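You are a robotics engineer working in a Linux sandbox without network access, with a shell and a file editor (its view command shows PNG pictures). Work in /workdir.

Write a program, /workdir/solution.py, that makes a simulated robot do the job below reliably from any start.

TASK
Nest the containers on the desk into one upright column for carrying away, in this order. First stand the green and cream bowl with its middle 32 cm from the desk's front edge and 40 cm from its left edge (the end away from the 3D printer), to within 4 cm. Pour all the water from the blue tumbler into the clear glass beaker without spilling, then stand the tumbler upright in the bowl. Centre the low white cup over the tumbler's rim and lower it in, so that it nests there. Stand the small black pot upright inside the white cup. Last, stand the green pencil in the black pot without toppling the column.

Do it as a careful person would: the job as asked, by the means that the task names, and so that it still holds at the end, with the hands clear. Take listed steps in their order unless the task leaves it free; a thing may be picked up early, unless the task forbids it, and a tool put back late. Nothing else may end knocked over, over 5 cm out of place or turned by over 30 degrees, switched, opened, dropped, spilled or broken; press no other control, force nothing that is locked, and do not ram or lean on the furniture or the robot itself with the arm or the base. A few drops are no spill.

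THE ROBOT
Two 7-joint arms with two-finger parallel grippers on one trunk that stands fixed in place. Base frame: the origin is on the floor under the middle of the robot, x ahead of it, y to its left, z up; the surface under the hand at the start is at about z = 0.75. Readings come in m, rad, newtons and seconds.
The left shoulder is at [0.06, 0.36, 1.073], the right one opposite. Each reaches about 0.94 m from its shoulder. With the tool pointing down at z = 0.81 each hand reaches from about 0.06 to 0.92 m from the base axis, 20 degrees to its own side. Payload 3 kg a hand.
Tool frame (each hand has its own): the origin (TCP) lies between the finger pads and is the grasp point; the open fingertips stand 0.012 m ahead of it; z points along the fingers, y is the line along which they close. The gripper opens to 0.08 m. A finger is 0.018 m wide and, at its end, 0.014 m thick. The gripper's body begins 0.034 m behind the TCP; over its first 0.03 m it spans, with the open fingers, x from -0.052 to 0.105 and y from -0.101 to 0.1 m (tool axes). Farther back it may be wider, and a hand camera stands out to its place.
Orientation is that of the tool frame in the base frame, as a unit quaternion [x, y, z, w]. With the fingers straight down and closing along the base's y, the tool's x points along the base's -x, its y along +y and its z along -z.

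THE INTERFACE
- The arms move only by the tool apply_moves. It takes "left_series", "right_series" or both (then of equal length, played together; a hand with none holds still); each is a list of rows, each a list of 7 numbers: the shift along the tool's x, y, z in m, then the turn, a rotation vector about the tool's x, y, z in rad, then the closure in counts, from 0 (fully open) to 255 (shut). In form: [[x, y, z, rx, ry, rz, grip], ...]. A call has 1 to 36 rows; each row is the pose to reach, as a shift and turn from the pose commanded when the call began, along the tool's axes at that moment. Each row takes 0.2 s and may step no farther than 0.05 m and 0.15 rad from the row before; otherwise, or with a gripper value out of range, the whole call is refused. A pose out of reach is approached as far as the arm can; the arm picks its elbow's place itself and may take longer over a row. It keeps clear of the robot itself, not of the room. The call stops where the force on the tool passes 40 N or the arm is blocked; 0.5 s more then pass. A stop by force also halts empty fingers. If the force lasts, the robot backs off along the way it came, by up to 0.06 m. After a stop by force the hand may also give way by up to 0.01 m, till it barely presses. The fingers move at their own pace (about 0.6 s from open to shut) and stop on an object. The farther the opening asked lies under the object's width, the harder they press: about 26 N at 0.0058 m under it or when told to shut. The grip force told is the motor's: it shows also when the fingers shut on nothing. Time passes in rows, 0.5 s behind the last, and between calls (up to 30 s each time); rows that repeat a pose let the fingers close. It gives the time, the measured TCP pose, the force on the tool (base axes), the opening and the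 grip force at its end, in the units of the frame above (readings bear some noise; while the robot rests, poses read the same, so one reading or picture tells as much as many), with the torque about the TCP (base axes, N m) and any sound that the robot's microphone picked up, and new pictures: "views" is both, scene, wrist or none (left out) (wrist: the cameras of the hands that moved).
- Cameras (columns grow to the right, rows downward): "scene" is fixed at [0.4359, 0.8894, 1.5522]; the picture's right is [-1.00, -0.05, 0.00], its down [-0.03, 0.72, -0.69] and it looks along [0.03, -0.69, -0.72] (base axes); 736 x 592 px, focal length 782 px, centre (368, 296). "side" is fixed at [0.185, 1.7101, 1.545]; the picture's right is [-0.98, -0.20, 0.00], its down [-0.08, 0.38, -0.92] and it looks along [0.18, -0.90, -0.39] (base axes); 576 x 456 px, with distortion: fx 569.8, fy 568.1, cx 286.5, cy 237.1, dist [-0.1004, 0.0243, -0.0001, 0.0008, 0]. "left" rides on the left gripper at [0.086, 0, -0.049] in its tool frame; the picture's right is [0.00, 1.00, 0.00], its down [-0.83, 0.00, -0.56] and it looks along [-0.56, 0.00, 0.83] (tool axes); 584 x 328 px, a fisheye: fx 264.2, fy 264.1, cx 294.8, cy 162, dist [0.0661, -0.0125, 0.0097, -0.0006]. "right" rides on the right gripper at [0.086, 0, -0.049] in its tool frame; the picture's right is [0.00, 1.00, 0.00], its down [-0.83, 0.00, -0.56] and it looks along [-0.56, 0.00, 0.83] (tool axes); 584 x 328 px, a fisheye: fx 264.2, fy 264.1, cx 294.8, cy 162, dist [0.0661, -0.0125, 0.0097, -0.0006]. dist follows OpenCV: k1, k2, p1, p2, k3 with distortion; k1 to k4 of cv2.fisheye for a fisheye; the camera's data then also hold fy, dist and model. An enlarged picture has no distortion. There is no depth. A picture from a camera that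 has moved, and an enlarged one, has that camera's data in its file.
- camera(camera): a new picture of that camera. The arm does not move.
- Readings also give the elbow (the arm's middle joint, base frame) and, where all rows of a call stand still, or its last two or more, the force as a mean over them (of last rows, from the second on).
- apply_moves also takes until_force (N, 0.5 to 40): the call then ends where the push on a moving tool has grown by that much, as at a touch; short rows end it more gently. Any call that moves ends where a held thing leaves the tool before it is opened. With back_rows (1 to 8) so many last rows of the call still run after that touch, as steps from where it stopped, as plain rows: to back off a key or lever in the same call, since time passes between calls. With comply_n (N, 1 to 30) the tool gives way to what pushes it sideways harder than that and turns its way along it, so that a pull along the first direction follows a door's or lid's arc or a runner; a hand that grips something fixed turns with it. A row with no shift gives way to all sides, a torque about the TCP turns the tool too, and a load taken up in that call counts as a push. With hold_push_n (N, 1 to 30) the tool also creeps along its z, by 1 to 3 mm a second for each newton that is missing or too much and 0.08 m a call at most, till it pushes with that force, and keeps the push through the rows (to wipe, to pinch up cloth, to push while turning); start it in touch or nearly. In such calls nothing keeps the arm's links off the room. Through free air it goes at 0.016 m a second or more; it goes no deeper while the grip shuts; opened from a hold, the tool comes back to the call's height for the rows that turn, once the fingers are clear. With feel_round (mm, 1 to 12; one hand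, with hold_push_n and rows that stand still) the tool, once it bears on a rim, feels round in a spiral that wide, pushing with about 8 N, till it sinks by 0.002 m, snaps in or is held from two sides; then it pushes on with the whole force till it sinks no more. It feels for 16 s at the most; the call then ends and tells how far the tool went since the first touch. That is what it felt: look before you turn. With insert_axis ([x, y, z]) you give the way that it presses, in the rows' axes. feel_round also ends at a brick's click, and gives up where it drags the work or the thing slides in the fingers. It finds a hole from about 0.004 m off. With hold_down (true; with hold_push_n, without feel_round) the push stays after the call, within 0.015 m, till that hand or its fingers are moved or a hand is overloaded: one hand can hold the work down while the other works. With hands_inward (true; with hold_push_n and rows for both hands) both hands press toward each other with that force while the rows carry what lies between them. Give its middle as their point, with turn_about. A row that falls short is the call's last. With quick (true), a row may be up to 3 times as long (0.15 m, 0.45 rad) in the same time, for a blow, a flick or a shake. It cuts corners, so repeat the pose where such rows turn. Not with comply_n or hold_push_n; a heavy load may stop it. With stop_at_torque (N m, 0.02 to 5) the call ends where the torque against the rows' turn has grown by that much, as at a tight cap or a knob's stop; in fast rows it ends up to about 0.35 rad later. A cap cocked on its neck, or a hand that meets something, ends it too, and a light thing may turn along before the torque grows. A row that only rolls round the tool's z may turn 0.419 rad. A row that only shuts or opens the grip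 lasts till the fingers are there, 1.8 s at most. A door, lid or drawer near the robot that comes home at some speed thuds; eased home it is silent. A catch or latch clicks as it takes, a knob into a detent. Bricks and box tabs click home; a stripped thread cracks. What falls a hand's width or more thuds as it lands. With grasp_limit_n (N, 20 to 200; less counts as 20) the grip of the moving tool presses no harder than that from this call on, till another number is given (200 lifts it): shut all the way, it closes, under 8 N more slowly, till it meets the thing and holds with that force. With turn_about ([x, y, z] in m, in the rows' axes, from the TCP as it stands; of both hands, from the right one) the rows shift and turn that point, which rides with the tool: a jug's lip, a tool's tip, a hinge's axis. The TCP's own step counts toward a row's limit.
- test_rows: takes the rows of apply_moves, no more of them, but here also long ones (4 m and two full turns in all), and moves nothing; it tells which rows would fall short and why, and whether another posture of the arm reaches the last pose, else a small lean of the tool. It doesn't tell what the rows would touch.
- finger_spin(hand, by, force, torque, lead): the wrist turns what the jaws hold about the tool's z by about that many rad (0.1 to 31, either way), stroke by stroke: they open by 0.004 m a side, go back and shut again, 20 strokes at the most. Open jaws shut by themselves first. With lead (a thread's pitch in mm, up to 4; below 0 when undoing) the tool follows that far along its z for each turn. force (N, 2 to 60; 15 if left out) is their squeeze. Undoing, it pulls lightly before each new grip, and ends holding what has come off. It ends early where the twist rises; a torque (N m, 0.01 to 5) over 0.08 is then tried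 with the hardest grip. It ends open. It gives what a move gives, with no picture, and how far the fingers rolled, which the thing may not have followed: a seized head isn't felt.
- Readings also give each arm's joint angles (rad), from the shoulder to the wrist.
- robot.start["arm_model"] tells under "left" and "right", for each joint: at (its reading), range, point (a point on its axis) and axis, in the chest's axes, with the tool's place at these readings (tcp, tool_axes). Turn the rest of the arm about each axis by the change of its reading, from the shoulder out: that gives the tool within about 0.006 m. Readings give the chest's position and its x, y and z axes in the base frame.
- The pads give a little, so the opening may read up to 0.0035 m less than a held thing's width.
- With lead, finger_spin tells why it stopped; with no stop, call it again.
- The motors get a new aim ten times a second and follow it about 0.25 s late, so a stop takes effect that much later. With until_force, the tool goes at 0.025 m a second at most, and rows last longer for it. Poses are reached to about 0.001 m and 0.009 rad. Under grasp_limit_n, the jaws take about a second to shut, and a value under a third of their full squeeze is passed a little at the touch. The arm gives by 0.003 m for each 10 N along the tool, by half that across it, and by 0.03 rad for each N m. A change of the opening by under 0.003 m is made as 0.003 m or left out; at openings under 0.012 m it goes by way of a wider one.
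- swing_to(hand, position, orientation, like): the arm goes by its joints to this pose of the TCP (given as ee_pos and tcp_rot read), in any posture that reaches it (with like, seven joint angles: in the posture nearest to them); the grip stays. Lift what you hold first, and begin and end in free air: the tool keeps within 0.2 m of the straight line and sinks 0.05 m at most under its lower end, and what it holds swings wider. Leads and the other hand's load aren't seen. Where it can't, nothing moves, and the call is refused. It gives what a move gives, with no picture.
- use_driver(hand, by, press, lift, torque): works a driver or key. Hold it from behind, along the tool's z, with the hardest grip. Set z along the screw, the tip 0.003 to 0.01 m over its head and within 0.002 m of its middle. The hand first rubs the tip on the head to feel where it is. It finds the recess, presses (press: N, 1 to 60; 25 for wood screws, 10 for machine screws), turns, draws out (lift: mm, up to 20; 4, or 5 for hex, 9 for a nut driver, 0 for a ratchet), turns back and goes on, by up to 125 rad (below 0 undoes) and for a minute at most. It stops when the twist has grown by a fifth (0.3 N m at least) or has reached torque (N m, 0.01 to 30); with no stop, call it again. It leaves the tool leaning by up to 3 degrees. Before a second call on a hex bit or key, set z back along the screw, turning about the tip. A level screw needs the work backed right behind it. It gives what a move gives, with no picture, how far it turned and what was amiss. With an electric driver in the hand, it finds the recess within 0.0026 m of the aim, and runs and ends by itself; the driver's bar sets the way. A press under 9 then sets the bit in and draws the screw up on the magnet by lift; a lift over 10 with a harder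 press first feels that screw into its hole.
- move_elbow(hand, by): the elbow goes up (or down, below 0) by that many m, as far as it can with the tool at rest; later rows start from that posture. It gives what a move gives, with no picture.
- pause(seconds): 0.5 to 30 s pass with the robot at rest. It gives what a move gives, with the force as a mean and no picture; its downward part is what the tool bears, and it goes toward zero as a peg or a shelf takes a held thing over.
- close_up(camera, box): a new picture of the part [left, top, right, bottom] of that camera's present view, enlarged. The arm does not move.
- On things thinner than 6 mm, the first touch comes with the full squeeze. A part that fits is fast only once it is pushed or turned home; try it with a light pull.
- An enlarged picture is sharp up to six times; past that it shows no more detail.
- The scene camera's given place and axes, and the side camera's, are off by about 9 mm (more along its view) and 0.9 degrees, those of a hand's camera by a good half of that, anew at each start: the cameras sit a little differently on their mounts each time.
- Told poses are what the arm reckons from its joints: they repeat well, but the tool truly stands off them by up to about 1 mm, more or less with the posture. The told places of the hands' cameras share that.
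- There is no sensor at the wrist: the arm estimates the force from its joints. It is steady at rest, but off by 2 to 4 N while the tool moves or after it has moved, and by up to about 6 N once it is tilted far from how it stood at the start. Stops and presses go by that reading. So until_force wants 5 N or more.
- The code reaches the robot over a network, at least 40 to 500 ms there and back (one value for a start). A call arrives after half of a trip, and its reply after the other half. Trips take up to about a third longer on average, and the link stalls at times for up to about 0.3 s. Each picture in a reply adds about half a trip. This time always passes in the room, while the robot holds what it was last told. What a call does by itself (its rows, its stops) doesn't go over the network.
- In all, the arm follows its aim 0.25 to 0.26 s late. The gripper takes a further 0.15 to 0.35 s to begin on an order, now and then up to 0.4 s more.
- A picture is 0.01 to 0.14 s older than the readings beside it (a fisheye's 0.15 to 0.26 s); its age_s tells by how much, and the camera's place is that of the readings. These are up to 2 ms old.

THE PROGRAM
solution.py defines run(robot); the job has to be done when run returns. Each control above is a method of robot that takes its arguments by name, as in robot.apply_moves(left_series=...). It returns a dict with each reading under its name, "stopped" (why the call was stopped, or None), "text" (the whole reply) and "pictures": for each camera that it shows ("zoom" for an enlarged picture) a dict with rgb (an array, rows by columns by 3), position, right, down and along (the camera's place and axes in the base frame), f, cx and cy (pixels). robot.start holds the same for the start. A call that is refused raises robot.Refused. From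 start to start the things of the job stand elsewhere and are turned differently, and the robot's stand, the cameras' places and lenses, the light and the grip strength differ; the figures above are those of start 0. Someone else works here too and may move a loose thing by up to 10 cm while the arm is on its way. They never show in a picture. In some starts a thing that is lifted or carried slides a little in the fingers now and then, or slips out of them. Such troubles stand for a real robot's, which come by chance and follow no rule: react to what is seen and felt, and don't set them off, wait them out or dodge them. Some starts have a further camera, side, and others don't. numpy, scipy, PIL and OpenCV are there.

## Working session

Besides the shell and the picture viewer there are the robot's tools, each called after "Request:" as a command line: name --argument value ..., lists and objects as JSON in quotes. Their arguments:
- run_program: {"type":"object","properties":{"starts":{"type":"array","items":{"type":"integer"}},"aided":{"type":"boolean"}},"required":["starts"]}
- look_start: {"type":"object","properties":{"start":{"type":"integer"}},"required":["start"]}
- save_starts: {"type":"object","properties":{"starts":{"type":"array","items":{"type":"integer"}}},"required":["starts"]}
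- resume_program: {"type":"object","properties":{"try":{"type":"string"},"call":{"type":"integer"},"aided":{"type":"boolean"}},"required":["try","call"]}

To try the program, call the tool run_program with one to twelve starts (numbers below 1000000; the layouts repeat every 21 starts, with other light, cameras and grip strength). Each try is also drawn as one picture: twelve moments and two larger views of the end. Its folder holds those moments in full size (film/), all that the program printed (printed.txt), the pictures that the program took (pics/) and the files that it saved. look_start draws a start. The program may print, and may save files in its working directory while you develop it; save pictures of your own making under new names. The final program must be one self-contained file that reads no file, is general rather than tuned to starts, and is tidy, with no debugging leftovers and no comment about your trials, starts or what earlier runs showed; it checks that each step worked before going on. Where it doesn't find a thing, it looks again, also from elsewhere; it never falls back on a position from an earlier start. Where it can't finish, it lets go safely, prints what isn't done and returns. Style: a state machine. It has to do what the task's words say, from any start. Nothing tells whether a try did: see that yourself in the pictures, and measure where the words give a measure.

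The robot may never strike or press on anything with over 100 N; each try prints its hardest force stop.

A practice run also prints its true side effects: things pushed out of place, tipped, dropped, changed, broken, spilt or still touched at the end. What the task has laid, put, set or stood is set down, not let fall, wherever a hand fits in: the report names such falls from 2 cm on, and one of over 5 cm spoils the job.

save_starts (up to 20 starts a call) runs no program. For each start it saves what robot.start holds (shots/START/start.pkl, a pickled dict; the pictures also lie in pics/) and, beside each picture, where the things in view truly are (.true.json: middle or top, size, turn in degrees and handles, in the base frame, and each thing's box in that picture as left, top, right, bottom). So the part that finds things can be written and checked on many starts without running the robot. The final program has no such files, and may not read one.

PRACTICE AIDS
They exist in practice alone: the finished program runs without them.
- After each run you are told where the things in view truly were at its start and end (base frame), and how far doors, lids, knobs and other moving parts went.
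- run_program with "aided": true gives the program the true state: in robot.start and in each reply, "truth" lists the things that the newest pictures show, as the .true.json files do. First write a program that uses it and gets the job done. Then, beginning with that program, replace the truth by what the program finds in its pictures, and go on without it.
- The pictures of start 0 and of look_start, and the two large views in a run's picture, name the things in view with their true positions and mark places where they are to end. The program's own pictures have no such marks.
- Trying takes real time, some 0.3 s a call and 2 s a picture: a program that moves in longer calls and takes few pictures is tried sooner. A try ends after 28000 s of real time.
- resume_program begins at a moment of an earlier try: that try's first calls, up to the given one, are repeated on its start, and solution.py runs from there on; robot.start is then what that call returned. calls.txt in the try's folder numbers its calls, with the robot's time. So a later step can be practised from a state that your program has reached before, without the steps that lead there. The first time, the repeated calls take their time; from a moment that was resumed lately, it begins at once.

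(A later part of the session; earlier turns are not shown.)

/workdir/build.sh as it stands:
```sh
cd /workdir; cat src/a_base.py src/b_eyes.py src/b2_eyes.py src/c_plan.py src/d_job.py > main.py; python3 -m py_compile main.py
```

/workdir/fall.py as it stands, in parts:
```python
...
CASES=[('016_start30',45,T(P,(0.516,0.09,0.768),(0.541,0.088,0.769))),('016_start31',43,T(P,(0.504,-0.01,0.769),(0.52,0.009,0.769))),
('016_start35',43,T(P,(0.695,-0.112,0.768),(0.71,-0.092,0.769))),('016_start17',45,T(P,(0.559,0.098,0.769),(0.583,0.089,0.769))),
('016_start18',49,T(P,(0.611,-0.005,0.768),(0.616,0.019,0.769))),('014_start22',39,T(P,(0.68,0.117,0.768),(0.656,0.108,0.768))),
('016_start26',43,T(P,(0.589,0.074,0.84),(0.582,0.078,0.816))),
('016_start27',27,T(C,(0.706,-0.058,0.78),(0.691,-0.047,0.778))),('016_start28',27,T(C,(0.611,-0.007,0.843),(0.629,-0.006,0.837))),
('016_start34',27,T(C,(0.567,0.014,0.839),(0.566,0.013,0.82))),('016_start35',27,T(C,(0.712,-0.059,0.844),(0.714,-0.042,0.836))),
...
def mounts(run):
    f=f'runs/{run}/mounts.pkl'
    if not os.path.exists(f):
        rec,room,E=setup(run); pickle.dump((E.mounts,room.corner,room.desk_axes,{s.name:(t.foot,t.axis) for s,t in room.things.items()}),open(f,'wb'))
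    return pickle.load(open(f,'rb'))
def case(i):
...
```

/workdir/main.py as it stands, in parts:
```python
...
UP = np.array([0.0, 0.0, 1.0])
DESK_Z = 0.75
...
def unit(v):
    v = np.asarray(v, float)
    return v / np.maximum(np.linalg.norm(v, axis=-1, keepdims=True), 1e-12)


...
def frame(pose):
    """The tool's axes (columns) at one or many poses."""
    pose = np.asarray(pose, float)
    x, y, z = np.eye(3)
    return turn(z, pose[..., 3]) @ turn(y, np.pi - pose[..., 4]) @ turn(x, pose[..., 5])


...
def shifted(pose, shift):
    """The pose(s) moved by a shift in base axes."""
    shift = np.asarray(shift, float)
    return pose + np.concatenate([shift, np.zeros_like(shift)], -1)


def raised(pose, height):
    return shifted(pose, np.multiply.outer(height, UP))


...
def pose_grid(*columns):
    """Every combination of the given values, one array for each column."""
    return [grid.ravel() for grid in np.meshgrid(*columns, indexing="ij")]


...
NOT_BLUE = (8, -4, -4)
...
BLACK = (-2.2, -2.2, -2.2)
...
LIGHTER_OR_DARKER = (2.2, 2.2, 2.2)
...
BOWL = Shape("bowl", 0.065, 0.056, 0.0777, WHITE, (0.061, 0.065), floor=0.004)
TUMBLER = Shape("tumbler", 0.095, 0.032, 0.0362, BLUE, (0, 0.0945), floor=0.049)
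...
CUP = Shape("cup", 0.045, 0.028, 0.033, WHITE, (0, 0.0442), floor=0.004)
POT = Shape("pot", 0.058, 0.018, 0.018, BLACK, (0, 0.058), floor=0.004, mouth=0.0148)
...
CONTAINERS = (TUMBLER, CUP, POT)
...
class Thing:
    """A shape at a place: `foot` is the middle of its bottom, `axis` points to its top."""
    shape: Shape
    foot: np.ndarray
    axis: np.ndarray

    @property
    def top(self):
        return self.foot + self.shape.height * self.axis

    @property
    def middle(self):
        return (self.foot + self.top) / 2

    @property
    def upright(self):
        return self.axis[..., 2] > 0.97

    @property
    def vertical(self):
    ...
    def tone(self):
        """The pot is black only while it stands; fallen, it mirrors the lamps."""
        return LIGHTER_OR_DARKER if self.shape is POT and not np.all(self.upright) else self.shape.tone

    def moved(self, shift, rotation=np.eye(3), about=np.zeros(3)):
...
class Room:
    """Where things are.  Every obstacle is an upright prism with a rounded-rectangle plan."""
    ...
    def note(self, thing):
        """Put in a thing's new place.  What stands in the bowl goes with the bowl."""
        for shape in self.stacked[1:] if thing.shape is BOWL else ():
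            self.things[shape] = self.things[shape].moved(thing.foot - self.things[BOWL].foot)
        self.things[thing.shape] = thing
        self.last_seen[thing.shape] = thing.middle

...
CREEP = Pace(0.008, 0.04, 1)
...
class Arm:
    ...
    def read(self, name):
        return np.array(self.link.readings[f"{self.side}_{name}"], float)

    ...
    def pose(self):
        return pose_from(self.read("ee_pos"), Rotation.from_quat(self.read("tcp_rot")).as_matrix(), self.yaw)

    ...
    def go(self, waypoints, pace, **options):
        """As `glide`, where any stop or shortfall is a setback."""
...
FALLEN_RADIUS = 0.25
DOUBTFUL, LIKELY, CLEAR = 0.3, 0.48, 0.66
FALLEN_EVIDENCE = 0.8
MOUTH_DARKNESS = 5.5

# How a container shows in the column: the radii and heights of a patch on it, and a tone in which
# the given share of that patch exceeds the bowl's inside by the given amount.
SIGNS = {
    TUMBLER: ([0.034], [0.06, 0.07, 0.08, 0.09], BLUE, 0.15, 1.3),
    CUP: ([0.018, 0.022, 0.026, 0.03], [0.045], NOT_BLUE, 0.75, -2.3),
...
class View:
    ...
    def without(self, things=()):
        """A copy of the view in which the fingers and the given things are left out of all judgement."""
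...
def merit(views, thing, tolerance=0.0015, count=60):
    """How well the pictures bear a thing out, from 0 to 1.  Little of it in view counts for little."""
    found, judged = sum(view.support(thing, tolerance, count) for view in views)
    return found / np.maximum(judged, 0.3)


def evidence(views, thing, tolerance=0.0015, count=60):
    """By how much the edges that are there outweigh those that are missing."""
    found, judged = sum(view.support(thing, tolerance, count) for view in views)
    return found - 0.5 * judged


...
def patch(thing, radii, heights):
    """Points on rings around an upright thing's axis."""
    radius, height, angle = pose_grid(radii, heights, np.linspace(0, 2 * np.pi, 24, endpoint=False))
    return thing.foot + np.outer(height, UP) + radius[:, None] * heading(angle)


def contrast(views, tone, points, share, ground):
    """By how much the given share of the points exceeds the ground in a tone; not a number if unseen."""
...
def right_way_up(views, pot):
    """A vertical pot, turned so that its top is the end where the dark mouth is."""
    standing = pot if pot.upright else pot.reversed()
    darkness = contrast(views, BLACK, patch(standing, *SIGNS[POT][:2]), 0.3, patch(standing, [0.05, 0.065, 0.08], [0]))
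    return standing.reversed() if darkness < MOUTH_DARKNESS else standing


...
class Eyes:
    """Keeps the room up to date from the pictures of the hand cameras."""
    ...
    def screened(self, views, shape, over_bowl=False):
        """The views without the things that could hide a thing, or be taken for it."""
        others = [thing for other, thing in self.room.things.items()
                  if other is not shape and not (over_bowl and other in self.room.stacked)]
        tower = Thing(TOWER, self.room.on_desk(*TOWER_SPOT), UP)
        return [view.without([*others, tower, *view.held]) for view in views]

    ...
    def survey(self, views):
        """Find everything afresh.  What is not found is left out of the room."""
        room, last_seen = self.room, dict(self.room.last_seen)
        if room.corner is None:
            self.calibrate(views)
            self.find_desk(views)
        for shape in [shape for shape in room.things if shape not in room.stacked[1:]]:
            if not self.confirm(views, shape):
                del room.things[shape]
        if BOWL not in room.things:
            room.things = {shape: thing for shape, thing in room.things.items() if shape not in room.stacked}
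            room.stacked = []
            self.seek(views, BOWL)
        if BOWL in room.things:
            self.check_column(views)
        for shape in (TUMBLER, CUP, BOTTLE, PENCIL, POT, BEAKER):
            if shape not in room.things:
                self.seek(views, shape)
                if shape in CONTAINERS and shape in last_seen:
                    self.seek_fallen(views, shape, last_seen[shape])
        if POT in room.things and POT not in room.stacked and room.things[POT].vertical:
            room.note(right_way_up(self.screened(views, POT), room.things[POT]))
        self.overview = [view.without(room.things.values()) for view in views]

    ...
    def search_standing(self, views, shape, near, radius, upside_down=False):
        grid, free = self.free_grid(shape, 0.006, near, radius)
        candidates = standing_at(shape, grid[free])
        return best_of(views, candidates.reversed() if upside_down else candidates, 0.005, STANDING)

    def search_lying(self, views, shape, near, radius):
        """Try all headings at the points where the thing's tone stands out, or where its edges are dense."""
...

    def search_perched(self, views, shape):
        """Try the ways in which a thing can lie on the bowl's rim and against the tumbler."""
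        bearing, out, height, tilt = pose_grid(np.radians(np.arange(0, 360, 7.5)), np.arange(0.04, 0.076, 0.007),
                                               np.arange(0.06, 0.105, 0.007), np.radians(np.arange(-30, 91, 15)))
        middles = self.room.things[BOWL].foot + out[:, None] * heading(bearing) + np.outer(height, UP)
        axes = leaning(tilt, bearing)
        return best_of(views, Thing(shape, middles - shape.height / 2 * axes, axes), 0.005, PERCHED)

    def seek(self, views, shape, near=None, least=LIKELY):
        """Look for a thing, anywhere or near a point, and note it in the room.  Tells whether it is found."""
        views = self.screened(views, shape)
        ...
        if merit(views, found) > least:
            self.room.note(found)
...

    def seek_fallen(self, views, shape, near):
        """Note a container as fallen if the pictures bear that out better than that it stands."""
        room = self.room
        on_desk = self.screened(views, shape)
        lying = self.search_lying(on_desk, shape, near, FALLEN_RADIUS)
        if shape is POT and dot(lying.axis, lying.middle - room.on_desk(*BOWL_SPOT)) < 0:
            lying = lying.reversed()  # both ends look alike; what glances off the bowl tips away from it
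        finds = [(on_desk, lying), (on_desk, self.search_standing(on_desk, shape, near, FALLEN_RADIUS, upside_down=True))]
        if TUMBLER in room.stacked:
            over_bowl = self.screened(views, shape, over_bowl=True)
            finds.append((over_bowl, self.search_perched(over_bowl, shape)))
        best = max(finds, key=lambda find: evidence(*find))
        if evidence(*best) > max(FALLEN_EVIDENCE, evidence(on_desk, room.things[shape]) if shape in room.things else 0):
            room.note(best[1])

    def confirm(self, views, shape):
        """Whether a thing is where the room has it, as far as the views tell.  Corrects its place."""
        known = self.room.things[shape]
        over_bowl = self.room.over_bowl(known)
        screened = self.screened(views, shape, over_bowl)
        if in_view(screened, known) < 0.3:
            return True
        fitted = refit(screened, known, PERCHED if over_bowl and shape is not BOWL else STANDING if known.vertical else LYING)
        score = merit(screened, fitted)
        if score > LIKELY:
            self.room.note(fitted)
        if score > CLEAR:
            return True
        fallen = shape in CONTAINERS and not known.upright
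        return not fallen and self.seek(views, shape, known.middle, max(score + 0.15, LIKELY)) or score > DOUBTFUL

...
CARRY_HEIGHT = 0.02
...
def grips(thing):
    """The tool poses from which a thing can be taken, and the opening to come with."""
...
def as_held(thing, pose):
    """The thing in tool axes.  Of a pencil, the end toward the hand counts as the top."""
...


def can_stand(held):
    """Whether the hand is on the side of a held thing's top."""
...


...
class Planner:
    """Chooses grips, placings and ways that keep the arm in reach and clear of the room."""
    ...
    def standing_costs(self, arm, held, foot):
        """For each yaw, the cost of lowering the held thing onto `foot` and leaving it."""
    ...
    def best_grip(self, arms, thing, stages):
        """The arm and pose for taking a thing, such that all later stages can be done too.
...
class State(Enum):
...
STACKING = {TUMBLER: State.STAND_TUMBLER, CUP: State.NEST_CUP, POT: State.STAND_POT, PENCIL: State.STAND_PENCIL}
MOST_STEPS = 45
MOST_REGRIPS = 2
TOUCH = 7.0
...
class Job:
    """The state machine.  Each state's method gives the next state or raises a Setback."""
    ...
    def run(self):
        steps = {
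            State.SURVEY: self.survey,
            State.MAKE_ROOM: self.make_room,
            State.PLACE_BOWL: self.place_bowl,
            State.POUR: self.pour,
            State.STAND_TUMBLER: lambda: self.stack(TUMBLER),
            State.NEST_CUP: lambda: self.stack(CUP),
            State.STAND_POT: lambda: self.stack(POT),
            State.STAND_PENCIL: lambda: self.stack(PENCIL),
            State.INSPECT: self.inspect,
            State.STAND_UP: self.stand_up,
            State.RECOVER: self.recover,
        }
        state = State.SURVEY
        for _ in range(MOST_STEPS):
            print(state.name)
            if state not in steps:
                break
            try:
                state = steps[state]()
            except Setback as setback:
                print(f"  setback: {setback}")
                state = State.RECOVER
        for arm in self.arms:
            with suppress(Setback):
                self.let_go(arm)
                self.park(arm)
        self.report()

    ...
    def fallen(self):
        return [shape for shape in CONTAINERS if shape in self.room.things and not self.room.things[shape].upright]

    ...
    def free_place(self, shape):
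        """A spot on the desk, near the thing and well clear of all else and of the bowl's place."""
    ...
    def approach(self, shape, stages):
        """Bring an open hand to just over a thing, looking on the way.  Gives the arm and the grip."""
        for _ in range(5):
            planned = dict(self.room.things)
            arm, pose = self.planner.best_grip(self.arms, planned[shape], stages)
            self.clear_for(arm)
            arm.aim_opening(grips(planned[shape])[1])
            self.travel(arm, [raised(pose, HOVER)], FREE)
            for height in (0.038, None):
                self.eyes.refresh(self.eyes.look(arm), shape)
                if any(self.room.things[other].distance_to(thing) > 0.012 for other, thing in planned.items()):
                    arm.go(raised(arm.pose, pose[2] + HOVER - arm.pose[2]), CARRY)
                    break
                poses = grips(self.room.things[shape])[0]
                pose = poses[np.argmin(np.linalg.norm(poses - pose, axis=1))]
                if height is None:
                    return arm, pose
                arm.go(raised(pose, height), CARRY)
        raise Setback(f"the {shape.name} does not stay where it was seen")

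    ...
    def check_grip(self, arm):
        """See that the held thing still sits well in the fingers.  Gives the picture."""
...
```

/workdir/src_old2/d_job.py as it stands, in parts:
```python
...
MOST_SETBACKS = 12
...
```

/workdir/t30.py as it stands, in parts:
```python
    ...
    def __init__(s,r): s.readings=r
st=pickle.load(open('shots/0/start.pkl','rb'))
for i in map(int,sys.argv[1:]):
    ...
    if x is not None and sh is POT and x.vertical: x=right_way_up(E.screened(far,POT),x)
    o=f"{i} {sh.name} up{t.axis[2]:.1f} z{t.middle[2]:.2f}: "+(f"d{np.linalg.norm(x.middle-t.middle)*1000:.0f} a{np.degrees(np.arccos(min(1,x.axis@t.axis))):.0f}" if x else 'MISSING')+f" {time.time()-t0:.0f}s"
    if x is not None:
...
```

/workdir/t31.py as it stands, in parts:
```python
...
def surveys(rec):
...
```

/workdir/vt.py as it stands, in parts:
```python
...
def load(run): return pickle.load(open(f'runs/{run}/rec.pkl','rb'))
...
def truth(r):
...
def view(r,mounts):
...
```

View /workdir/v/m.png

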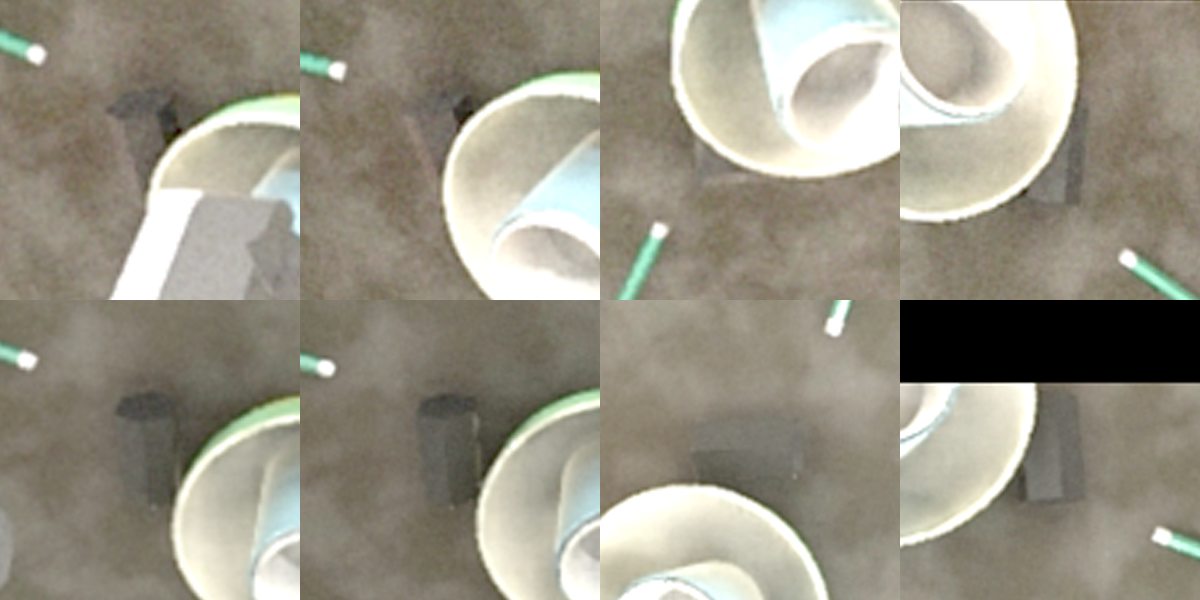

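```bash
cd /workdir && cat >> fall.py <<'EOF'
def case2(run,k,sh,top=None):
    rec=load(run); m,corner,axes,first=mounts(run); room=M.Room(); room.corner,room.desk_axes=corner,axes
    E=M.Eyes(None,room); E.mounts=m; far=[view(r,m) for r in rec[k:k+8]]
    tr=truth(rec[k+7]); room.things={s:x for s,x in tr.items() if s is not sh}; room.stacked=[M.BOWL,M.TUMBLER]+([M.CUP] if sh is M.POT else [])
    if M.BOTTLE not in room.things: room.things[M.BOTTLE]=M.Thing(M.BOTTLE,*first['spray bottle'])
    t=rec[k+7]['truth'][{M.POT:'printed pot',M.CUP:'desiccant cup'}[sh]]
    return room,E,far,t
NEW=[('018_start35',33,P),('018_start35',41,P),('018_start35',52,P),('018_start27',33,P),('018_start27',41,P),('018_start26',27,C),('018_start26',38,C),('018_start28',27,C),('018_start30',33,P),('018_start31',33,P)]
EOF
cat > t32.py <<'EOF'
from fall import *
from t31 import surveys
import sys,warnings; warnings.simplefilter('ignore')
from main import *
def show(tag,views,x,t):
    inner=patch(x,[0.004,0.008],[0]) if 0 else x.middle+0.008*np.random.randn(60,3).clip(-1,1)
    return f"{tag} e{evidence(views,x):.2f} m{merit(views,x):.2f} d{np.linalg.norm(x.middle-t)*1000:.0f} tilt{np.degrees(np.arccos(x.axis[2])):.0f} | "
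def one(name,room,E,far,sh,c,tilt):
    od=E.screened(far,sh); ob=E.screened(far,sh,True); b=room.things[BOWL].foot
    o=f"{name} {sh.name} tilt {tilt:.0f} z {c[2]:.2f}: "
    o+=show('stand',od,E.search_standing(od,sh,None,0),c)+show('lie',od,E.search_lying(od,sh,b,FALLEN_RADIUS),c)
    p=E.search_perched(ob,sh); o+=show('perch',ob,p,c)
    pts=p.foot+np.outer(np.linspace(0.2,0.8,12)*sh.height,p.axis)
    ground=patch(room.things[BOWL],[0.05,0.06,0.07],[BOWL.height])
    o+=f"dark {contrast(ob,BLACK,pts,0.5,ground):.1f} notblue {contrast(ob,NOT_BLUE,pts,0.5,ground):.1f}"
    print(o,flush=True)
if sys.argv[1]=='new':
  for run,k,sh in NEW:
    ks=surveys(load(run)); k=min(ks,key=lambda x:abs(x-k))
    room,E,far,t=case2(run,k,sh); one(f"{run}:{k}",room,E,far,sh,np.array(t['centre']),t['tilt'])
else:
  for i in range(len(CASES)):
    room,E,far,near,t=case(i); sh=t.shape
    if sh is POT and CUP in room.things and i!=5: room.things[replace(CUP,name='other')]=room.things.pop(CUP)
    if i==5: room.stacked.append(CUP)
    one(str(i),room,E,far,sh,t.middle,np.degrees(np.arccos(t.axis[2])))
EOF
(python3 t32.py new > /tmp/a.txt 2>&1 &  python3 t32.py old > /tmp/b.txt 2>&1; wait); cat /tmp/a.txt /tmp/b.txt
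```

```text
018_start35:33 pot tilt 93 z 0.77: stand e0.18 m0.53 d308 tilt0 | lie e0.96 m0.68 d1 tilt90 | perch e1.35 m0.67 d124 tilt96 | dark 1.7 notblue -0.5
018_start35:41 pot tilt 93 z 0.77: stand e0.45 m0.58 d310 tilt0 | lie e0.89 m0.70 d0 tilt90 | perch e1.47 m0.75 d122 tilt95 | dark 1.4 notblue -1.7
018_start35:52 pot tilt 93 z 0.77: stand e0.01 m0.50 d309 tilt0 | lie e1.25 m0.73 d1 tilt90 | perch e1.29 m0.69 d111 tilt92 | dark 0.6 notblue -0.2
018_start27:45 pot tilt 18 z 0.84: stand e0.13 m0.54 d347 tilt0 | lie e-0.29 m0.42 d282 tilt90 | perch e1.99 m0.80 d39 tilt99 | dark 1.3 notblue -1.0
018_start27:45 pot tilt 18 z 0.84: stand e0.13 m0.54 d347 tilt0 | lie e-0.29 m0.42 d282 tilt90 | perch e1.99 m0.80 d39 tilt99 | dark 1.3 notblue -1.0
018_start26:27 cup tilt 50 z 0.79: stand e1.54 m0.76 d15 tilt0 | lie e1.76 m0.79 d8 tilt84 | perch e0.28 m0.54 d157 tilt64 | dark -0.4 notblue -0.5
018_start26:38 cup tilt 48 z 0.79: stand e2.03 m0.78 d15 tilt0 | lie e2.22 m0.80 d8 tilt84 | perch e0.39 m0.55 d82 tilt92 | dark 2.0 notblue -0.2
018_start28:27 cup tilt 65 z 0.84: stand e0.43 m0.57 d253 tilt0 | lie e-0.71 m0.04 d164 tilt84 | perch e3.76 m0.99 d1 tilt63 | dark -3.8 notblue -0.2
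018_start30:33 pot tilt 19 z 0.84: stand e0.58 m0.60 d406 tilt0 | lie e-0.10 m0.47 d250 tilt90 | perch e3.63 m0.98 d1 tilt19 | dark 6.7 notblue -0.5
018_start31:33 pot tilt 93 z 0.77: stand e0.38 m0.60 d466 tilt0 | lie e1.53 m0.83 d1 tilt90 | perch e1.70 m0.71 d69 tilt86 | dark 1.3 notblue 0.2
0 pot tilt 92 z 0.77: stand e0.37 m0.56 d352 tilt0 | lie e2.23 m0.78 d2 tilt90 | perch e1.67 m0.73 d169 tilt92 | dark 1.0 notblue -0.3
1 pot tilt 90 z 0.77: stand e0.43 m0.60 d305 tilt0 | lie e1.79 m0.80 d1 tilt90 | perch e1.30 m0.66 d152 tilt35 | dark 0.8 notblue -2.6
2 pot tilt 92 z 0.77: stand e-0.20 m0.46 d295 tilt0 | lie e1.80 m0.88 d1 tilt90 | perch e1.31 m0.70 d126 tilt97 | dark 0.3 notblue -0.3
3 pot tilt 90 z 0.77: stand e0.29 m0.55 d413 tilt0 | lie e1.81 m0.73 d2 tilt90 | perch e1.51 m0.69 d92 tilt86 | dark 1.1 notblue -0.3
4 pot tilt 92 z 0.77: stand e0.32 m0.55 d312 tilt0 | lie e2.08 m0.87 d2 tilt90 | perch e1.11 m0.67 d105 tilt80 | dark 1.1 notblue -0.4
5 pot tilt 90 z 0.77: stand e0.35 m0.57 d512 tilt0 | lie e2.00 m0.78 d1 tilt90 | perch e1.41 m0.68 d78 tilt70 | dark 1.5 notblue 0.2
6 pot tilt 19 z 0.84: stand e0.34 m0.58 d415 tilt0 | lie e-0.06 m0.46 d276 tilt90 | perch e3.45 m0.96 d3 tilt22 | dark 6.1 notblue -0.3
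7 cup tilt 84 z 0.78: stand e1.65 m0.88 d8 tilt0 | lie e2.20 m1.00 d2 tilt84 | perch e0.33 m0.55 d100 tilt94 | dark 0.5 notblue -0.2
8 cup tilt 72 z 0.84: stand e0.37 m0.56 d258 tilt0 | lie e-0.84 m0.29 d282 tilt84 | perch e3.54 m0.97 d1 tilt67 | dark -3.0 notblue -0.2
9 cup tilt 4 z 0.84: stand e-0.08 m0.30 d506 tilt0 | lie e-0.92 m0.02 d157 tilt84 | perch e3.73 m0.98 d1 tilt3 | dark 0.1 notblue -0.1
10 cup tilt 65 z 0.84: stand e0.03 m0.54 d448 tilt0 | lie e0.14 m0.59 d90 tilt84 | perch e2.53 m1.00 d4 tilt60 | dark -5.7 notblue -0.5
11 pot tilt 0 z 0.78: stand e1.25 m0.77 d1 tilt0 | lie e0.86 m0.76 d18 tilt90 | perch e1.19 m0.65 d157 tilt46 | dark 0.8 notblue -0.1
12 pot tilt 0 z 0.78: stand e2.52 m0.81 d2 tilt0 | lie e1.07 m0.66 d23 tilt90 | perch e1.37 m0.69 d85 tilt96 | dark 0.8 notblue -0.3
13 cup tilt 0 z 0.77: stand e3.54 m1.00 d1 tilt0 | lie e2.44 m0.84 d8 tilt84 | perch e0.20 m0.53 d96 tilt87 | dark 1.9 notblue -0.1
14 cup tilt 0 z 0.77: stand e3.11 m1.00 d1 tilt0 | lie e1.79 m0.78 d8 tilt84 | perch e0.41 m0.55 d150 tilt90 | dark 1.6 notblue -0.6
```

```bash
cd /workdir && python3 - <<'EOF'
import re
def sub(f,a,b):
    s=open(f).read(); assert s.count(a)==1,(f,a,s.count(a)); open(f,'w').write(s.replace(a,b))
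sub('src/a_base.py','''        """The pot is black only while it stands; fallen, it mirrors the lamps."""
        return LIGHTER_OR_DARKER if self.shape is POT and not np.all(self.upright) else self.shape.tone
''','''        """A pot that lies on the desk mirrors the lamps, and may be lighter than the desk."""
        on_desk = np.all(self.middle[..., 2] < DESK_Z + 0.04)
        return LIGHTER_OR_DARKER if self.shape is POT and on_desk and not np.all(self.upright) else self.shape.tone
''')
sub('src/b_eyes.py','DOUBTFUL, LIKELY, CLEAR = 0.3, 0.48, 0.66','DOUBTFUL, LIKELY, CLEAR, CERTAIN = 0.3, 0.48, 0.66, 0.86')
sub('src/b2_eyes.py','''    def search_perched(self, views, shape):
        """Try the ways in which a thing can lie on the bowl's rim and against the tumbler."""
        bearing, out, height, tilt = pose_grid(np.radians(np.arange(0, 360, 7.5)), np.arange(0.04, 0.076, 0.007),
                                               np.arange(0.06, 0.105, 0.007), np.radians(np.arange(-30, 91, 15)))
''','''    def search_at_bowl(self, views, shape, radii, heights, tilts):
        """Try a thing all round the bowl, with its middle and its outward tilt within the given ranges."""
        bearing, out, height, tilt = pose_grid(np.radians(np.arange(0, 360, 6)), np.arange(*radii, 0.007),
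                                               np.arange(*heights, 0.007), np.radians(np.arange(*tilts, 15)))
''')
sub('src/b2_eyes.py','''        if TUMBLER in room.stacked:
            over_bowl = self.screened(views, shape, over_bowl=True)
            finds.append((over_bowl, self.search_perched(over_bowl, shape)))
''','''        if TUMBLER in room.stacked:
            for screened, ranges in ((on_desk, AGAINST_BOWL), (self.screened(views, shape, over_bowl=True), ON_BOWL)):
                propped = self.search_at_bowl(screened, shape, *ranges)
                if merit(screened, propped) > CERTAIN:
                    finds.append((screened, propped))
''')
sub('src/b_eyes.py','''MOUTH_DARKNESS = 5.5
''','''MOUTH_DARKNESS = 5.5

# Where a fallen thing can be propped up by the bowl: ranges of its radius, height and outward tilt.
AGAINST_BOWL = ((0.09, 0.12), (0.028, 0.04), (-75, 76))
ON_BOWL = ((0.04, 0.076), (0.06, 0.105), (-30, 91))
''')
sub('src/b2_eyes.py','''            if not self.confirm(views, shape):
                del room.things[shape]
        if BOWL not''','''            if room.things[shape].fallen or not self.confirm(views, shape):
                del room.things[shape]
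        if BOWL not''')
sub('src/b2_eyes.py','''        fallen = shape in CONTAINERS and not known.upright
        return not fallen and self.seek''','''        return not known.fallen and self.seek''')
sub('src/a_base.py','''    @property
    def tone(self):''','''    @property
    def fallen(self):
        return self.shape in CONTAINERS and not self.upright

    @property
    def tone(self):''')
sub('src/d_job.py','''        return [shape for shape in CONTAINERS if shape in self.room.things and not self.room.things[shape].upright]''','''        return [shape for shape, thing in self.room.things.items() if thing.fallen]''')
EOF
sh build.sh; cat > t33.py <<'EOF'
from fall import *
from t31 import surveys
import sys,time,warnings; warnings.simplefilter('ignore')
from main import *
st=pickle.load(open('shots/0/start.pkl','rb'))
def one(name,room,E,far,sh,c,tilt):
    t0=time.time(); b=room.things[BOWL].foot
    E.seek(far,sh); E.seek_fallen(far,sh,b+0.07*unit((c-b)*[1,1,0]))
    x=room.things.get(sh)
    if x is not None and sh is POT and x.vertical: x=right_way_up(E.screened(far,POT),x)
    o=f"{name} {sh.name} tilt {tilt:.0f} z {c[2]:.2f}: "+(f"d{np.linalg.norm(x.middle-c)*1000:.0f} tilt{np.degrees(np.arccos(x.axis[2])):.0f} m{merit(E.screened(far,sh,room.over_bowl(x)),x):.2f}" if x else 'MISSING')+f" {time.time()-t0:.0f}s"
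    if x is not None and x.fallen:
        room.note(x)
        class R: start=st; Refused=Exception
        job=Job(R); job.room=room; job.eyes=E; job.planner=Planner(room); E.overview=[v.without(room.things.values()) for v in far]
        try:
            foot=job.free_place(sh); arm,pose=job.planner.best_grip(job.arms,x,[lambda a,h: job.planner.standing_costs(a,h,foot)])
            h=as_held(x,pose); o+=f" | {arm.side} z{pose[2]:.3f} ypr {np.degrees(pose[3:]).round()} axis {h.axis.round(2)} stand {can_stand(h)}"
        except Setback as e: o+=' | '+str(e)
    print(o,flush=True)
if sys.argv[1]=='new':
  for run,k,sh in NEW:
    ks=surveys(load(run)); k=min(ks,key=lambda x:abs(x-k))
    room,E,far,t=case2(run,k,sh); one(f"{run}:{k}",room,E,far,sh,np.array(t['centre']),t['tilt'])
else:
  for i in range(len(CASES)):
    room,E,far,near,t=case(i); sh=t.shape
    if sh is POT and CUP in room.things and i!=5: room.things[replace(CUP,name='other')]=room.things.pop(CUP)
    if i==5: room.stacked.append(CUP)
    one(str(i),room,E,far,sh,t.middle,np.degrees(np.arccos(t.axis[2])))
EOF
sed -i "s/('018_start27',33,P),('018_start27',41,P)/('018_start27',45,P),('018_start27',53,P)/" fall.py
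(python3 t33.py new > /tmp/a.txt 2>&1 &  python3 t33.py old > /tmp/b.txt 2>&1; wait); cat /tmp/a.txt /tmp/b.txt
```

```text
018_start35:33 pot tilt 93 z 0.77: d1 tilt90 m0.68 28s | right z0.782 ypr [-89. -30.   0.] axis [ 0. -1.  0.] stand False
018_start35:41 pot tilt 93 z 0.77: d0 tilt90 m0.70 29s | right z0.782 ypr [-89. -30.   0.] axis [-0. -1. -0.] stand False
018_start35:52 pot tilt 93 z 0.77: d1 tilt90 m0.73 26s | right z0.782 ypr [-89. -30.   0.] axis [ 0. -1.  0.] stand False
018_start27:45 pot tilt 18 z 0.84: d2 tilt17 m0.96 25s | left z0.858 ypr [ 10. -15.   0.] axis [-0.03 -0.   -1.  ] stand True
018_start27:53 pot tilt 18 z 0.84: d3 tilt17 m0.95 27s | left z0.855 ypr [ 12. -15.   0.] axis [-0.03  0.   -1.  ] stand True
018_start26:27 cup tilt 50 z 0.79: d2 tilt49 m1.00 21s | right z0.795 ypr [17. 15.  0.] axis [ 0.56 -0.   -0.83] stand True
018_start26:38 cup tilt 48 z 0.79: d2 tilt45 m1.00 19s | right z0.796 ypr [21. 15.  0.] axis [ 0.5  -0.   -0.86] stand True
018_start28:27 cup tilt 65 z 0.84: d1 tilt63 m0.99 19s | right z0.851 ypr [18. 25.  0.] axis [ 0.61 -0.   -0.79] stand True
018_start30:33 pot tilt 19 z 0.84: d2 tilt19 m0.97 31s | left z0.855 ypr [-17. -15.   0.] axis [-0.07 -0.   -1.  ] stand True
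018_start31:33 pot tilt 93 z 0.77: d1 tilt90 m0.79 28s | right z0.782 ypr [138. -30.   0.] axis [ 0. -1.  0.] stand False
0 pot tilt 92 z 0.77: d2 tilt90 m0.77 29s | left z0.773 ypr [-4. 25.  0.] axis [ 0.91  0.   -0.42] stand True
1 pot tilt 90 z 0.77: d1 tilt90 m0.81 28s | no arm has a clear grip on the pot
2 pot tilt 92 z 0.77: d1 tilt90 m0.88 26s | no arm has a clear grip on the pot
3 pot tilt 90 z 0.77: d2 tilt90 m0.73 27s | left z0.773 ypr [-19.  25.   0.] axis [ 0.91  0.   -0.42] stand True
4 pot tilt 92 z 0.77: d2 tilt90 m0.87 26s | right z0.773 ypr [78. 25.  0.] axis [ 0.91 -0.   -0.42] stand True
5 pot tilt 90 z 0.77: d1 tilt90 m0.76 28s | left z0.782 ypr [-70.  30.   0.] axis [-0.  1.  0.] stand False
6 pot tilt 19 z 0.84: d3 tilt21 m0.91 30s | right z0.853 ypr [-26. -15.   0.] axis [-0.1 -0.  -1. ] stand True
7 cup tilt 84 z 0.78: d2 tilt84 m1.00 20s | right z0.803 ypr [-125.  -30.    0.] axis [ 0.06  0.99 -0.1 ] stand False
8 cup tilt 72 z 0.84: d1 tilt67 m0.97 19s | right z0.850 ypr [ 4. 25.  0.] axis [ 0.67 -0.   -0.74] stand True
9 cup tilt 4 z 0.84: d1 tilt4 m0.98 20s
10 cup tilt 65 z 0.84: d4 tilt60 m1.00 14s | right z0.856 ypr [79. 25.  0.] axis [ 0.57 -0.   -0.82] stand True
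11 pot tilt 0 z 0.78: d10 tilt18 m0.87 19s | left z0.796 ypr [-101.  -45.    0.] axis [ 0.45 -0.   -0.89] stand True
12 pot tilt 0 z 0.78: d4 tilt0 m0.83 20s
13 cup tilt 0 z 0.77: d1 tilt0 m1.00 15s
14 cup tilt 0 z 0.77: d2 tilt1 m1.00 13s
```

```bash
cd /workdir && cat > ed.py <<'EOF'
def sub(f,a,b):
    f='/workdir/src/'+{'a':'a_base','b':'b_eyes','b2':'b2_eyes','c':'c_plan','d':'d_job'}[f]+'.py'
    s=open(f).read(); assert s.count(a)==1,(f,a,s.count(a)); open(f,'w').write(s.replace(a,b))
EOF
python3 - <<'EOF'
from ed import sub
sub('a','''        on_desk = np.all(self.middle[..., 2] < DESK_Z + 0.04)
        return LIGHTER_OR_DARKER if self.shape is POT and on_desk and not np.all(self.upright) else self.shape.tone
''','''        lies = np.all(self.axis[..., 2] < 0.2) and np.all(self.middle[..., 2] < DESK_Z + 0.04)
        return LIGHTER_OR_DARKER if self.shape is POT and lies else self.shape.tone
''')
sub('d','''                poses = grips(self.room.things[shape])[0]
                pose = poses[np.argmin(np.linalg.norm(poses - pose, axis=1))]
''','''                pose = min(grips(self.room.things[shape])[0], key=lambda grip: np.linalg.norm(grip - pose), default=pose)
''')
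sub('d','''        state = State.SURVEY
        for _ in range(MOST_STEPS):
            print(state.name)
            if state not in steps:
                break
            try:
                state = steps[state]()
            except Setback as setback:
                print(f"  setback: {setback}")
                state = State.RECOVER
''','''        state, setbacks = State.SURVEY, Counter()
        for _ in range(MOST_STEPS):
            print(state.name)
            if state not in steps:
                break
            try:
                state = steps[state]()
            except Setback as setback:
                print(f"  setback: {setback}")
                setbacks[state] += 1
                state = State.RECOVER if setbacks[state] < MOST_SETBACKS else State.GIVE_UP
''')
sub('d','MOST_STEPS = 45\n','MOST_STEPS = 50\nMOST_SETBACKS = 6\n')
EOF
sh build.sh; (python3 t33.py new > /tmp/a.txt 2>&1 &  python3 t33.py old > /tmp/b.txt 2>&1; wait); cat /tmp/a.txt /tmp/b.txt | cut -c1-75
```

```text
018_start35:33 pot tilt 93 z 0.77: d1 tilt90 m0.68 28s | right z0.782 ypr [
018_start35:41 pot tilt 93 z 0.77: d0 tilt90 m0.70 28s | right z0.782 ypr [
018_start35:52 pot tilt 93 z 0.77: d1 tilt90 m0.73 25s | right z0.782 ypr [
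018_start27:45 pot tilt 18 z 0.84: d2 tilt17 m0.96 25s | left z0.858 ypr [ 
018_start27:53 pot tilt 18 z 0.84: d3 tilt17 m0.95 21s | left z0.855 ypr [ 
018_start26:27 cup tilt 50 z 0.79: d2 tilt49 m1.00 13s | right z0.795 ypr [
018_start26:38 cup tilt 48 z 0.79: d2 tilt45 m1.00 14s | right z0.796 ypr [
018_start28:27 cup tilt 65 z 0.84: d1 tilt63 m0.99 13s | right z0.851 ypr [
018_start30:33 pot tilt 19 z 0.84: d2 tilt19 m0.97 19s | left z0.855 ypr [-
018_start31:33 pot tilt 93 z 0.77: d1 tilt90 m0.79 18s | right z0.782 ypr [
0 pot tilt 92 z 0.77: d2 tilt90 m0.77 27s | left z0.773 ypr [-4. 25.  0.] a
1 pot tilt 90 z 0.77: d1 tilt90 m0.81 27s | no arm has a clear grip on the 
2 pot tilt 92 z 0.77: d1 tilt90 m0.88 26s | no arm has a clear grip on the 
3 pot tilt 90 z 0.77: d2 tilt90 m0.73 25s | left z0.773 ypr [-19.  25.   0.
4 pot tilt 92 z 0.77: d2 tilt90 m0.87 22s | right z0.773 ypr [78. 25.  0.] 
5 pot tilt 90 z 0.77: d1 tilt90 m0.76 17s | left z0.782 ypr [-70.  30.   0.
6 pot tilt 19 z 0.84: d3 tilt21 m0.91 18s | right z0.853 ypr [-26. -15.   0
7 cup tilt 84 z 0.78: d2 tilt84 m1.00 14s | right z0.803 ypr [-125.  -30.  
8 cup tilt 72 z 0.84: d1 tilt67 m0.97 15s | right z0.850 ypr [ 4. 25.  0.] 
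9 cup tilt 4 z 0.84: d1 tilt4 m0.98 15s
10 cup tilt 65 z 0.84: d4 tilt60 m1.00 9s | right z0.856 ypr [79. 25.  0.] 
11 pot tilt 0 z 0.78: d3 tilt0 m0.78 11s
12 pot tilt 0 z 0.78: d4 tilt0 m0.83 12s
13 cup tilt 0 z 0.77: d1 tilt0 m1.00 8s
14 cup tilt 0 z 0.77: d2 tilt1 m1.00 8s
```

```bash
cd /workdir && sed -n '/^STAND_UP/,/^SURVEY/p' runs/018_start31/log.txt | sed 's/ q=\[[^]]*\]//' | cut -c1-170 | head -48
```

```text
STAND_UP
    #123 t=290.7 travel<approach<take r n=10 p=[0.573, 0.144, 0.882] w=0.08 ypr=[175.0, -14.0, -0.0]
      eyes pic41 pot m=0.49 iv=0.55 | bow [0,1,-1] tum [0,1,-1] bea [0,0,0] cup [0,1,0] pot [1,0,0] pen [0,1,0] spr [0,-1,0]
    #125 t=292.8 approach<take<set_aside r n=6 p=[0.573, 0.145, 0.82] w=0.08 ypr=[138.0, -30.0, -0.0]
      eyes pic42 pot m=0.78 iv=0.52 | bow [0,1,-1] tum [0,1,-1] bea [0,0,0] cup [0,1,0] pot [1,1,0] pen [0,1,0] spr [0,-1,0]
    #127 t=294.3 take<set_aside<stand_up r n=3 p=[0.573, 0.145, 0.815] w=0.08 ypr=[139.0, -30.0, -0.0]
    #128 t=296.6 take<set_aside<stand_up r n=7 p=[0.573, 0.145, 0.782] w=0.08 ypr=[138.0, -30.0, 0.0]
      eyes pic43 pot m=0.60 iv=0.27 | bow [0,1,-1] tum [0,1,-1] bea [0,0,0] cup [0,1,0] pot [1,1,0] pen [0,1,0] spr [0,-1,0]
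    #130 t=299.1 set_opening<take<set_aside r n=3 p=[0.572, 0.145, 0.781] w=0.0578 ypr=[139.0, -30.0, 1.0]
    #131 t=300.7 take<set_aside<stand_up r n=5 p=[0.572, 0.146, 0.802] w=0.0578 ypr=[139.0, -30.0, 0.0] heldErr=[-0.0, 1.0, 0.0] tilt=93
      ** MOVED bowl [0.625, 0.061, 0.783] -> [0.629, 0.059, 0.783] tilt 0
      ** MOVED water tumbler [0.624, 0.061, 0.802] -> [0.628, 0.059, 0.802] tilt 0
      ** MOVED desiccant cup [0.624, 0.061, 0.826] -> [0.628, 0.059, 0.826] tilt 1
      slide 0.0
    #133 t=304.6 travel<put<put_on_desk r n=14 p=[0.478, 0.207, 0.804] w=0.0578 ypr=[139.0, -30.0, 0.0] heldErr=[-0.0, 0.0, 1.0] tilt=93
      ** MOVED bowl [0.629, 0.059, 0.783] -> [0.633, 0.057, 0.783] tilt 0
      ** MOVED water tumbler [0.628, 0.059, 0.802] -> [0.631, 0.057, 0.802] tilt 0
      ** MOVED desiccant cup [0.628, 0.059, 0.826] -> [0.631, 0.057, 0.826] tilt 1
      eyes pic45  | bow [-8,5,-1] tum [-7,5,-1] bea [0,0,0] cup [-7,5,0] pot - pen [0,1,0] spr [0,-1,0]
    #135 t=306.2 put<put_on_desk<set_aside r n=3 p=[0.478, 0.208, 0.797] w=0.0578 ypr=[165.0, -0.0, 0.0] heldErr=[1.0, 1.0, 0.0] tilt=92
    #136 t=307.9 put<put_on_desk<set_aside r n=5 p=[0.479, 0.209, 0.786] w=0.0578 ypr=[165.0, 0.0, 0.0] heldErr=[0.0, 0.0, -0.0] tilt=92
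      !! stopped in row 5 (right hand): the force on the tool changed by as much as was asked; the commanded pose now lies on the row's line, as far along as the tool got
    #137 t=309.6 set_opening<release<put r n=3 p=[0.479, 0.209, 0.786] w=0.0758 ypr=[165.0, -0.0, 1.0]
      ** MOVED printed pot [0.48, 0.209, 0.77] -> [0.471, 0.213, 0.768] tilt 92
    #138 t=311.4 release<put<put_on_desk r n=6 p=[0.48, 0.21, 0.816] w=0.0758 ypr=[165.0, -0.0, 1.0]
    #139 t=313.3 release<put<put_on_desk r n=6 p=[0.479, 0.209, 0.87] w=0.0758 ypr=[165.0, -0.0, 1.0]
      eyes pic46 pot m=0.87 iv=1.00 | bow [-8,5,-1] tum [-7,5,-1] bea [0,0,0] cup [-7,5,0] pot [9,-1,0] pen [0,1,0] spr [0,-1,0]
SURVEY
STAND_UP
    #162 t=370.1 park<clear_for<approach r n=22 p=[0.364, -0.089, 1.156] w=0.0798 ypr=[175.0, -14.0, -0.0]
    #163 t=375.2 park<clear_for<approach r n=22 p=[0.24, -0.62, 1.17] w=0.0798 ypr=[40.0, -3.0, -0.0]
    #164 t=380.7 travel<approach<take l n=23 p=[0.478, 0.228, 0.873] w=0.08 ypr=[29.0, -0.0, -0.0]
      eyes pic55 pot m=0.80 iv=1.00 | bow [0,1,-1] tum [1,1,-1] bea [1,0,0] cup [1,1,0] pot [2,3,0] pen [0,1,0] spr [1,0,0]
    #166 t=382.9 approach<take<set_aside l n=6 p=[0.477, 0.229, 0.811] w=0.08 ypr=[-107.0, 25.0, -0.0]
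      eyes pic56 pot m=0.90 iv=1.00 | bow [0,1,-1] tum [1,1,-1] bea [1,0,0] cup [1,1,0] pot [2,2,0] pen [0,1,0] spr [1,0,0]
    #168 t=384.7 take<set_aside<stand_up l n=4 p=[0.476, 0.229, 0.805] w=0.08 ypr=[-107.0, 25.0, 0.0]
    #169 t=387.0 take<set_aside<stand_up l n=7 p=[0.477, 0.228, 0.773] w=0.08 ypr=[-103.0, 25.0, -0.0]
      eyes pic57 pot m=1.00 iv=0.59 | bow [0,1,-1] tum [1,1,-1] bea [1,0,0] cup [1,1,0] pot [2,2,0] pen [0,1,0] spr [1,0,0]
    #171 t=389.3 set_opening<take<set_aside l n=3 p=[0.477, 0.228, 0.773] w=0.0371 ypr=[-103.0, 25.0, 0.0]
    #172 t=391.0 take<set_aside<stand_up l n=5 p=[0.476, 0.228, 0.793] w=0.0371 ypr=[-103.0, 25.0, 0.0] heldErr=[-3.0, -1.0, 2.0] tilt=92
      slide 0.0
    #174 t=396.5 travel<put<put_on_desk l n=21 p=[0.463, 0.188, 0.812] w=0.0371 ypr=[-103.0, 25.0, 0.0] heldErr=[-2.0, -1.0, 2.0] tilt=3
      eyes pic59  | bow [0,1,-1] tum [1,1,-1] bea [1,0,0] cup [1,1,0] pot - pen [0,1,0] spr [1,0,0]
    #176 t=398.0 put<put_on_desk<set_aside l n=3 p=[0.463, 0.188, 0.807] w=0.0371 ypr=[-105.0, -65.0, 2.0] heldErr=[-3.0, -1.0, 1.0] tilt=3
    #177 t=399.6 put<put_on_desk<set_aside l n=5 p=[0.463, 0.188, 0.796] w=0.0371 ypr=[-105.0, -65.0, 2.0] heldErr=[-2.0, -0.0, 1.0] tilt=3
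      !! stopped in row 4 (left hand): the force on the tool changed by as much as was asked; the commanded pose now lies on the row's line, as far along as the tool got
    #178 t=401.2 set_opening<release<put l n=3 p=[0.463, 0.188, 0.796] w=0.0552 ypr=[-105.0, -65.0, 2.0]
    #179 t=403.1 release<put<put_on_desk l n=6 p=[0.462, 0.188, 0.826] w=0.0552 ypr=[-105.0, -65.0, 2.0]
```

```bash
cd /workdir && python3 - <<'EOF'
from ed import sub
sub('d','''        arm.go(raised(arm.pose, CARRY_HEIGHT), CREEP)
        self.check_grip(arm)
''','''        out = -frame(arm.pose)[:, 2] if planned.fallen else UP
        arm.go(shifted(arm.pose, CARRY_HEIGHT * out / out[2]), CREEP)
        self.check_grip(arm)
''')
EOF
sh build.sh
```

```text
(no output)
```

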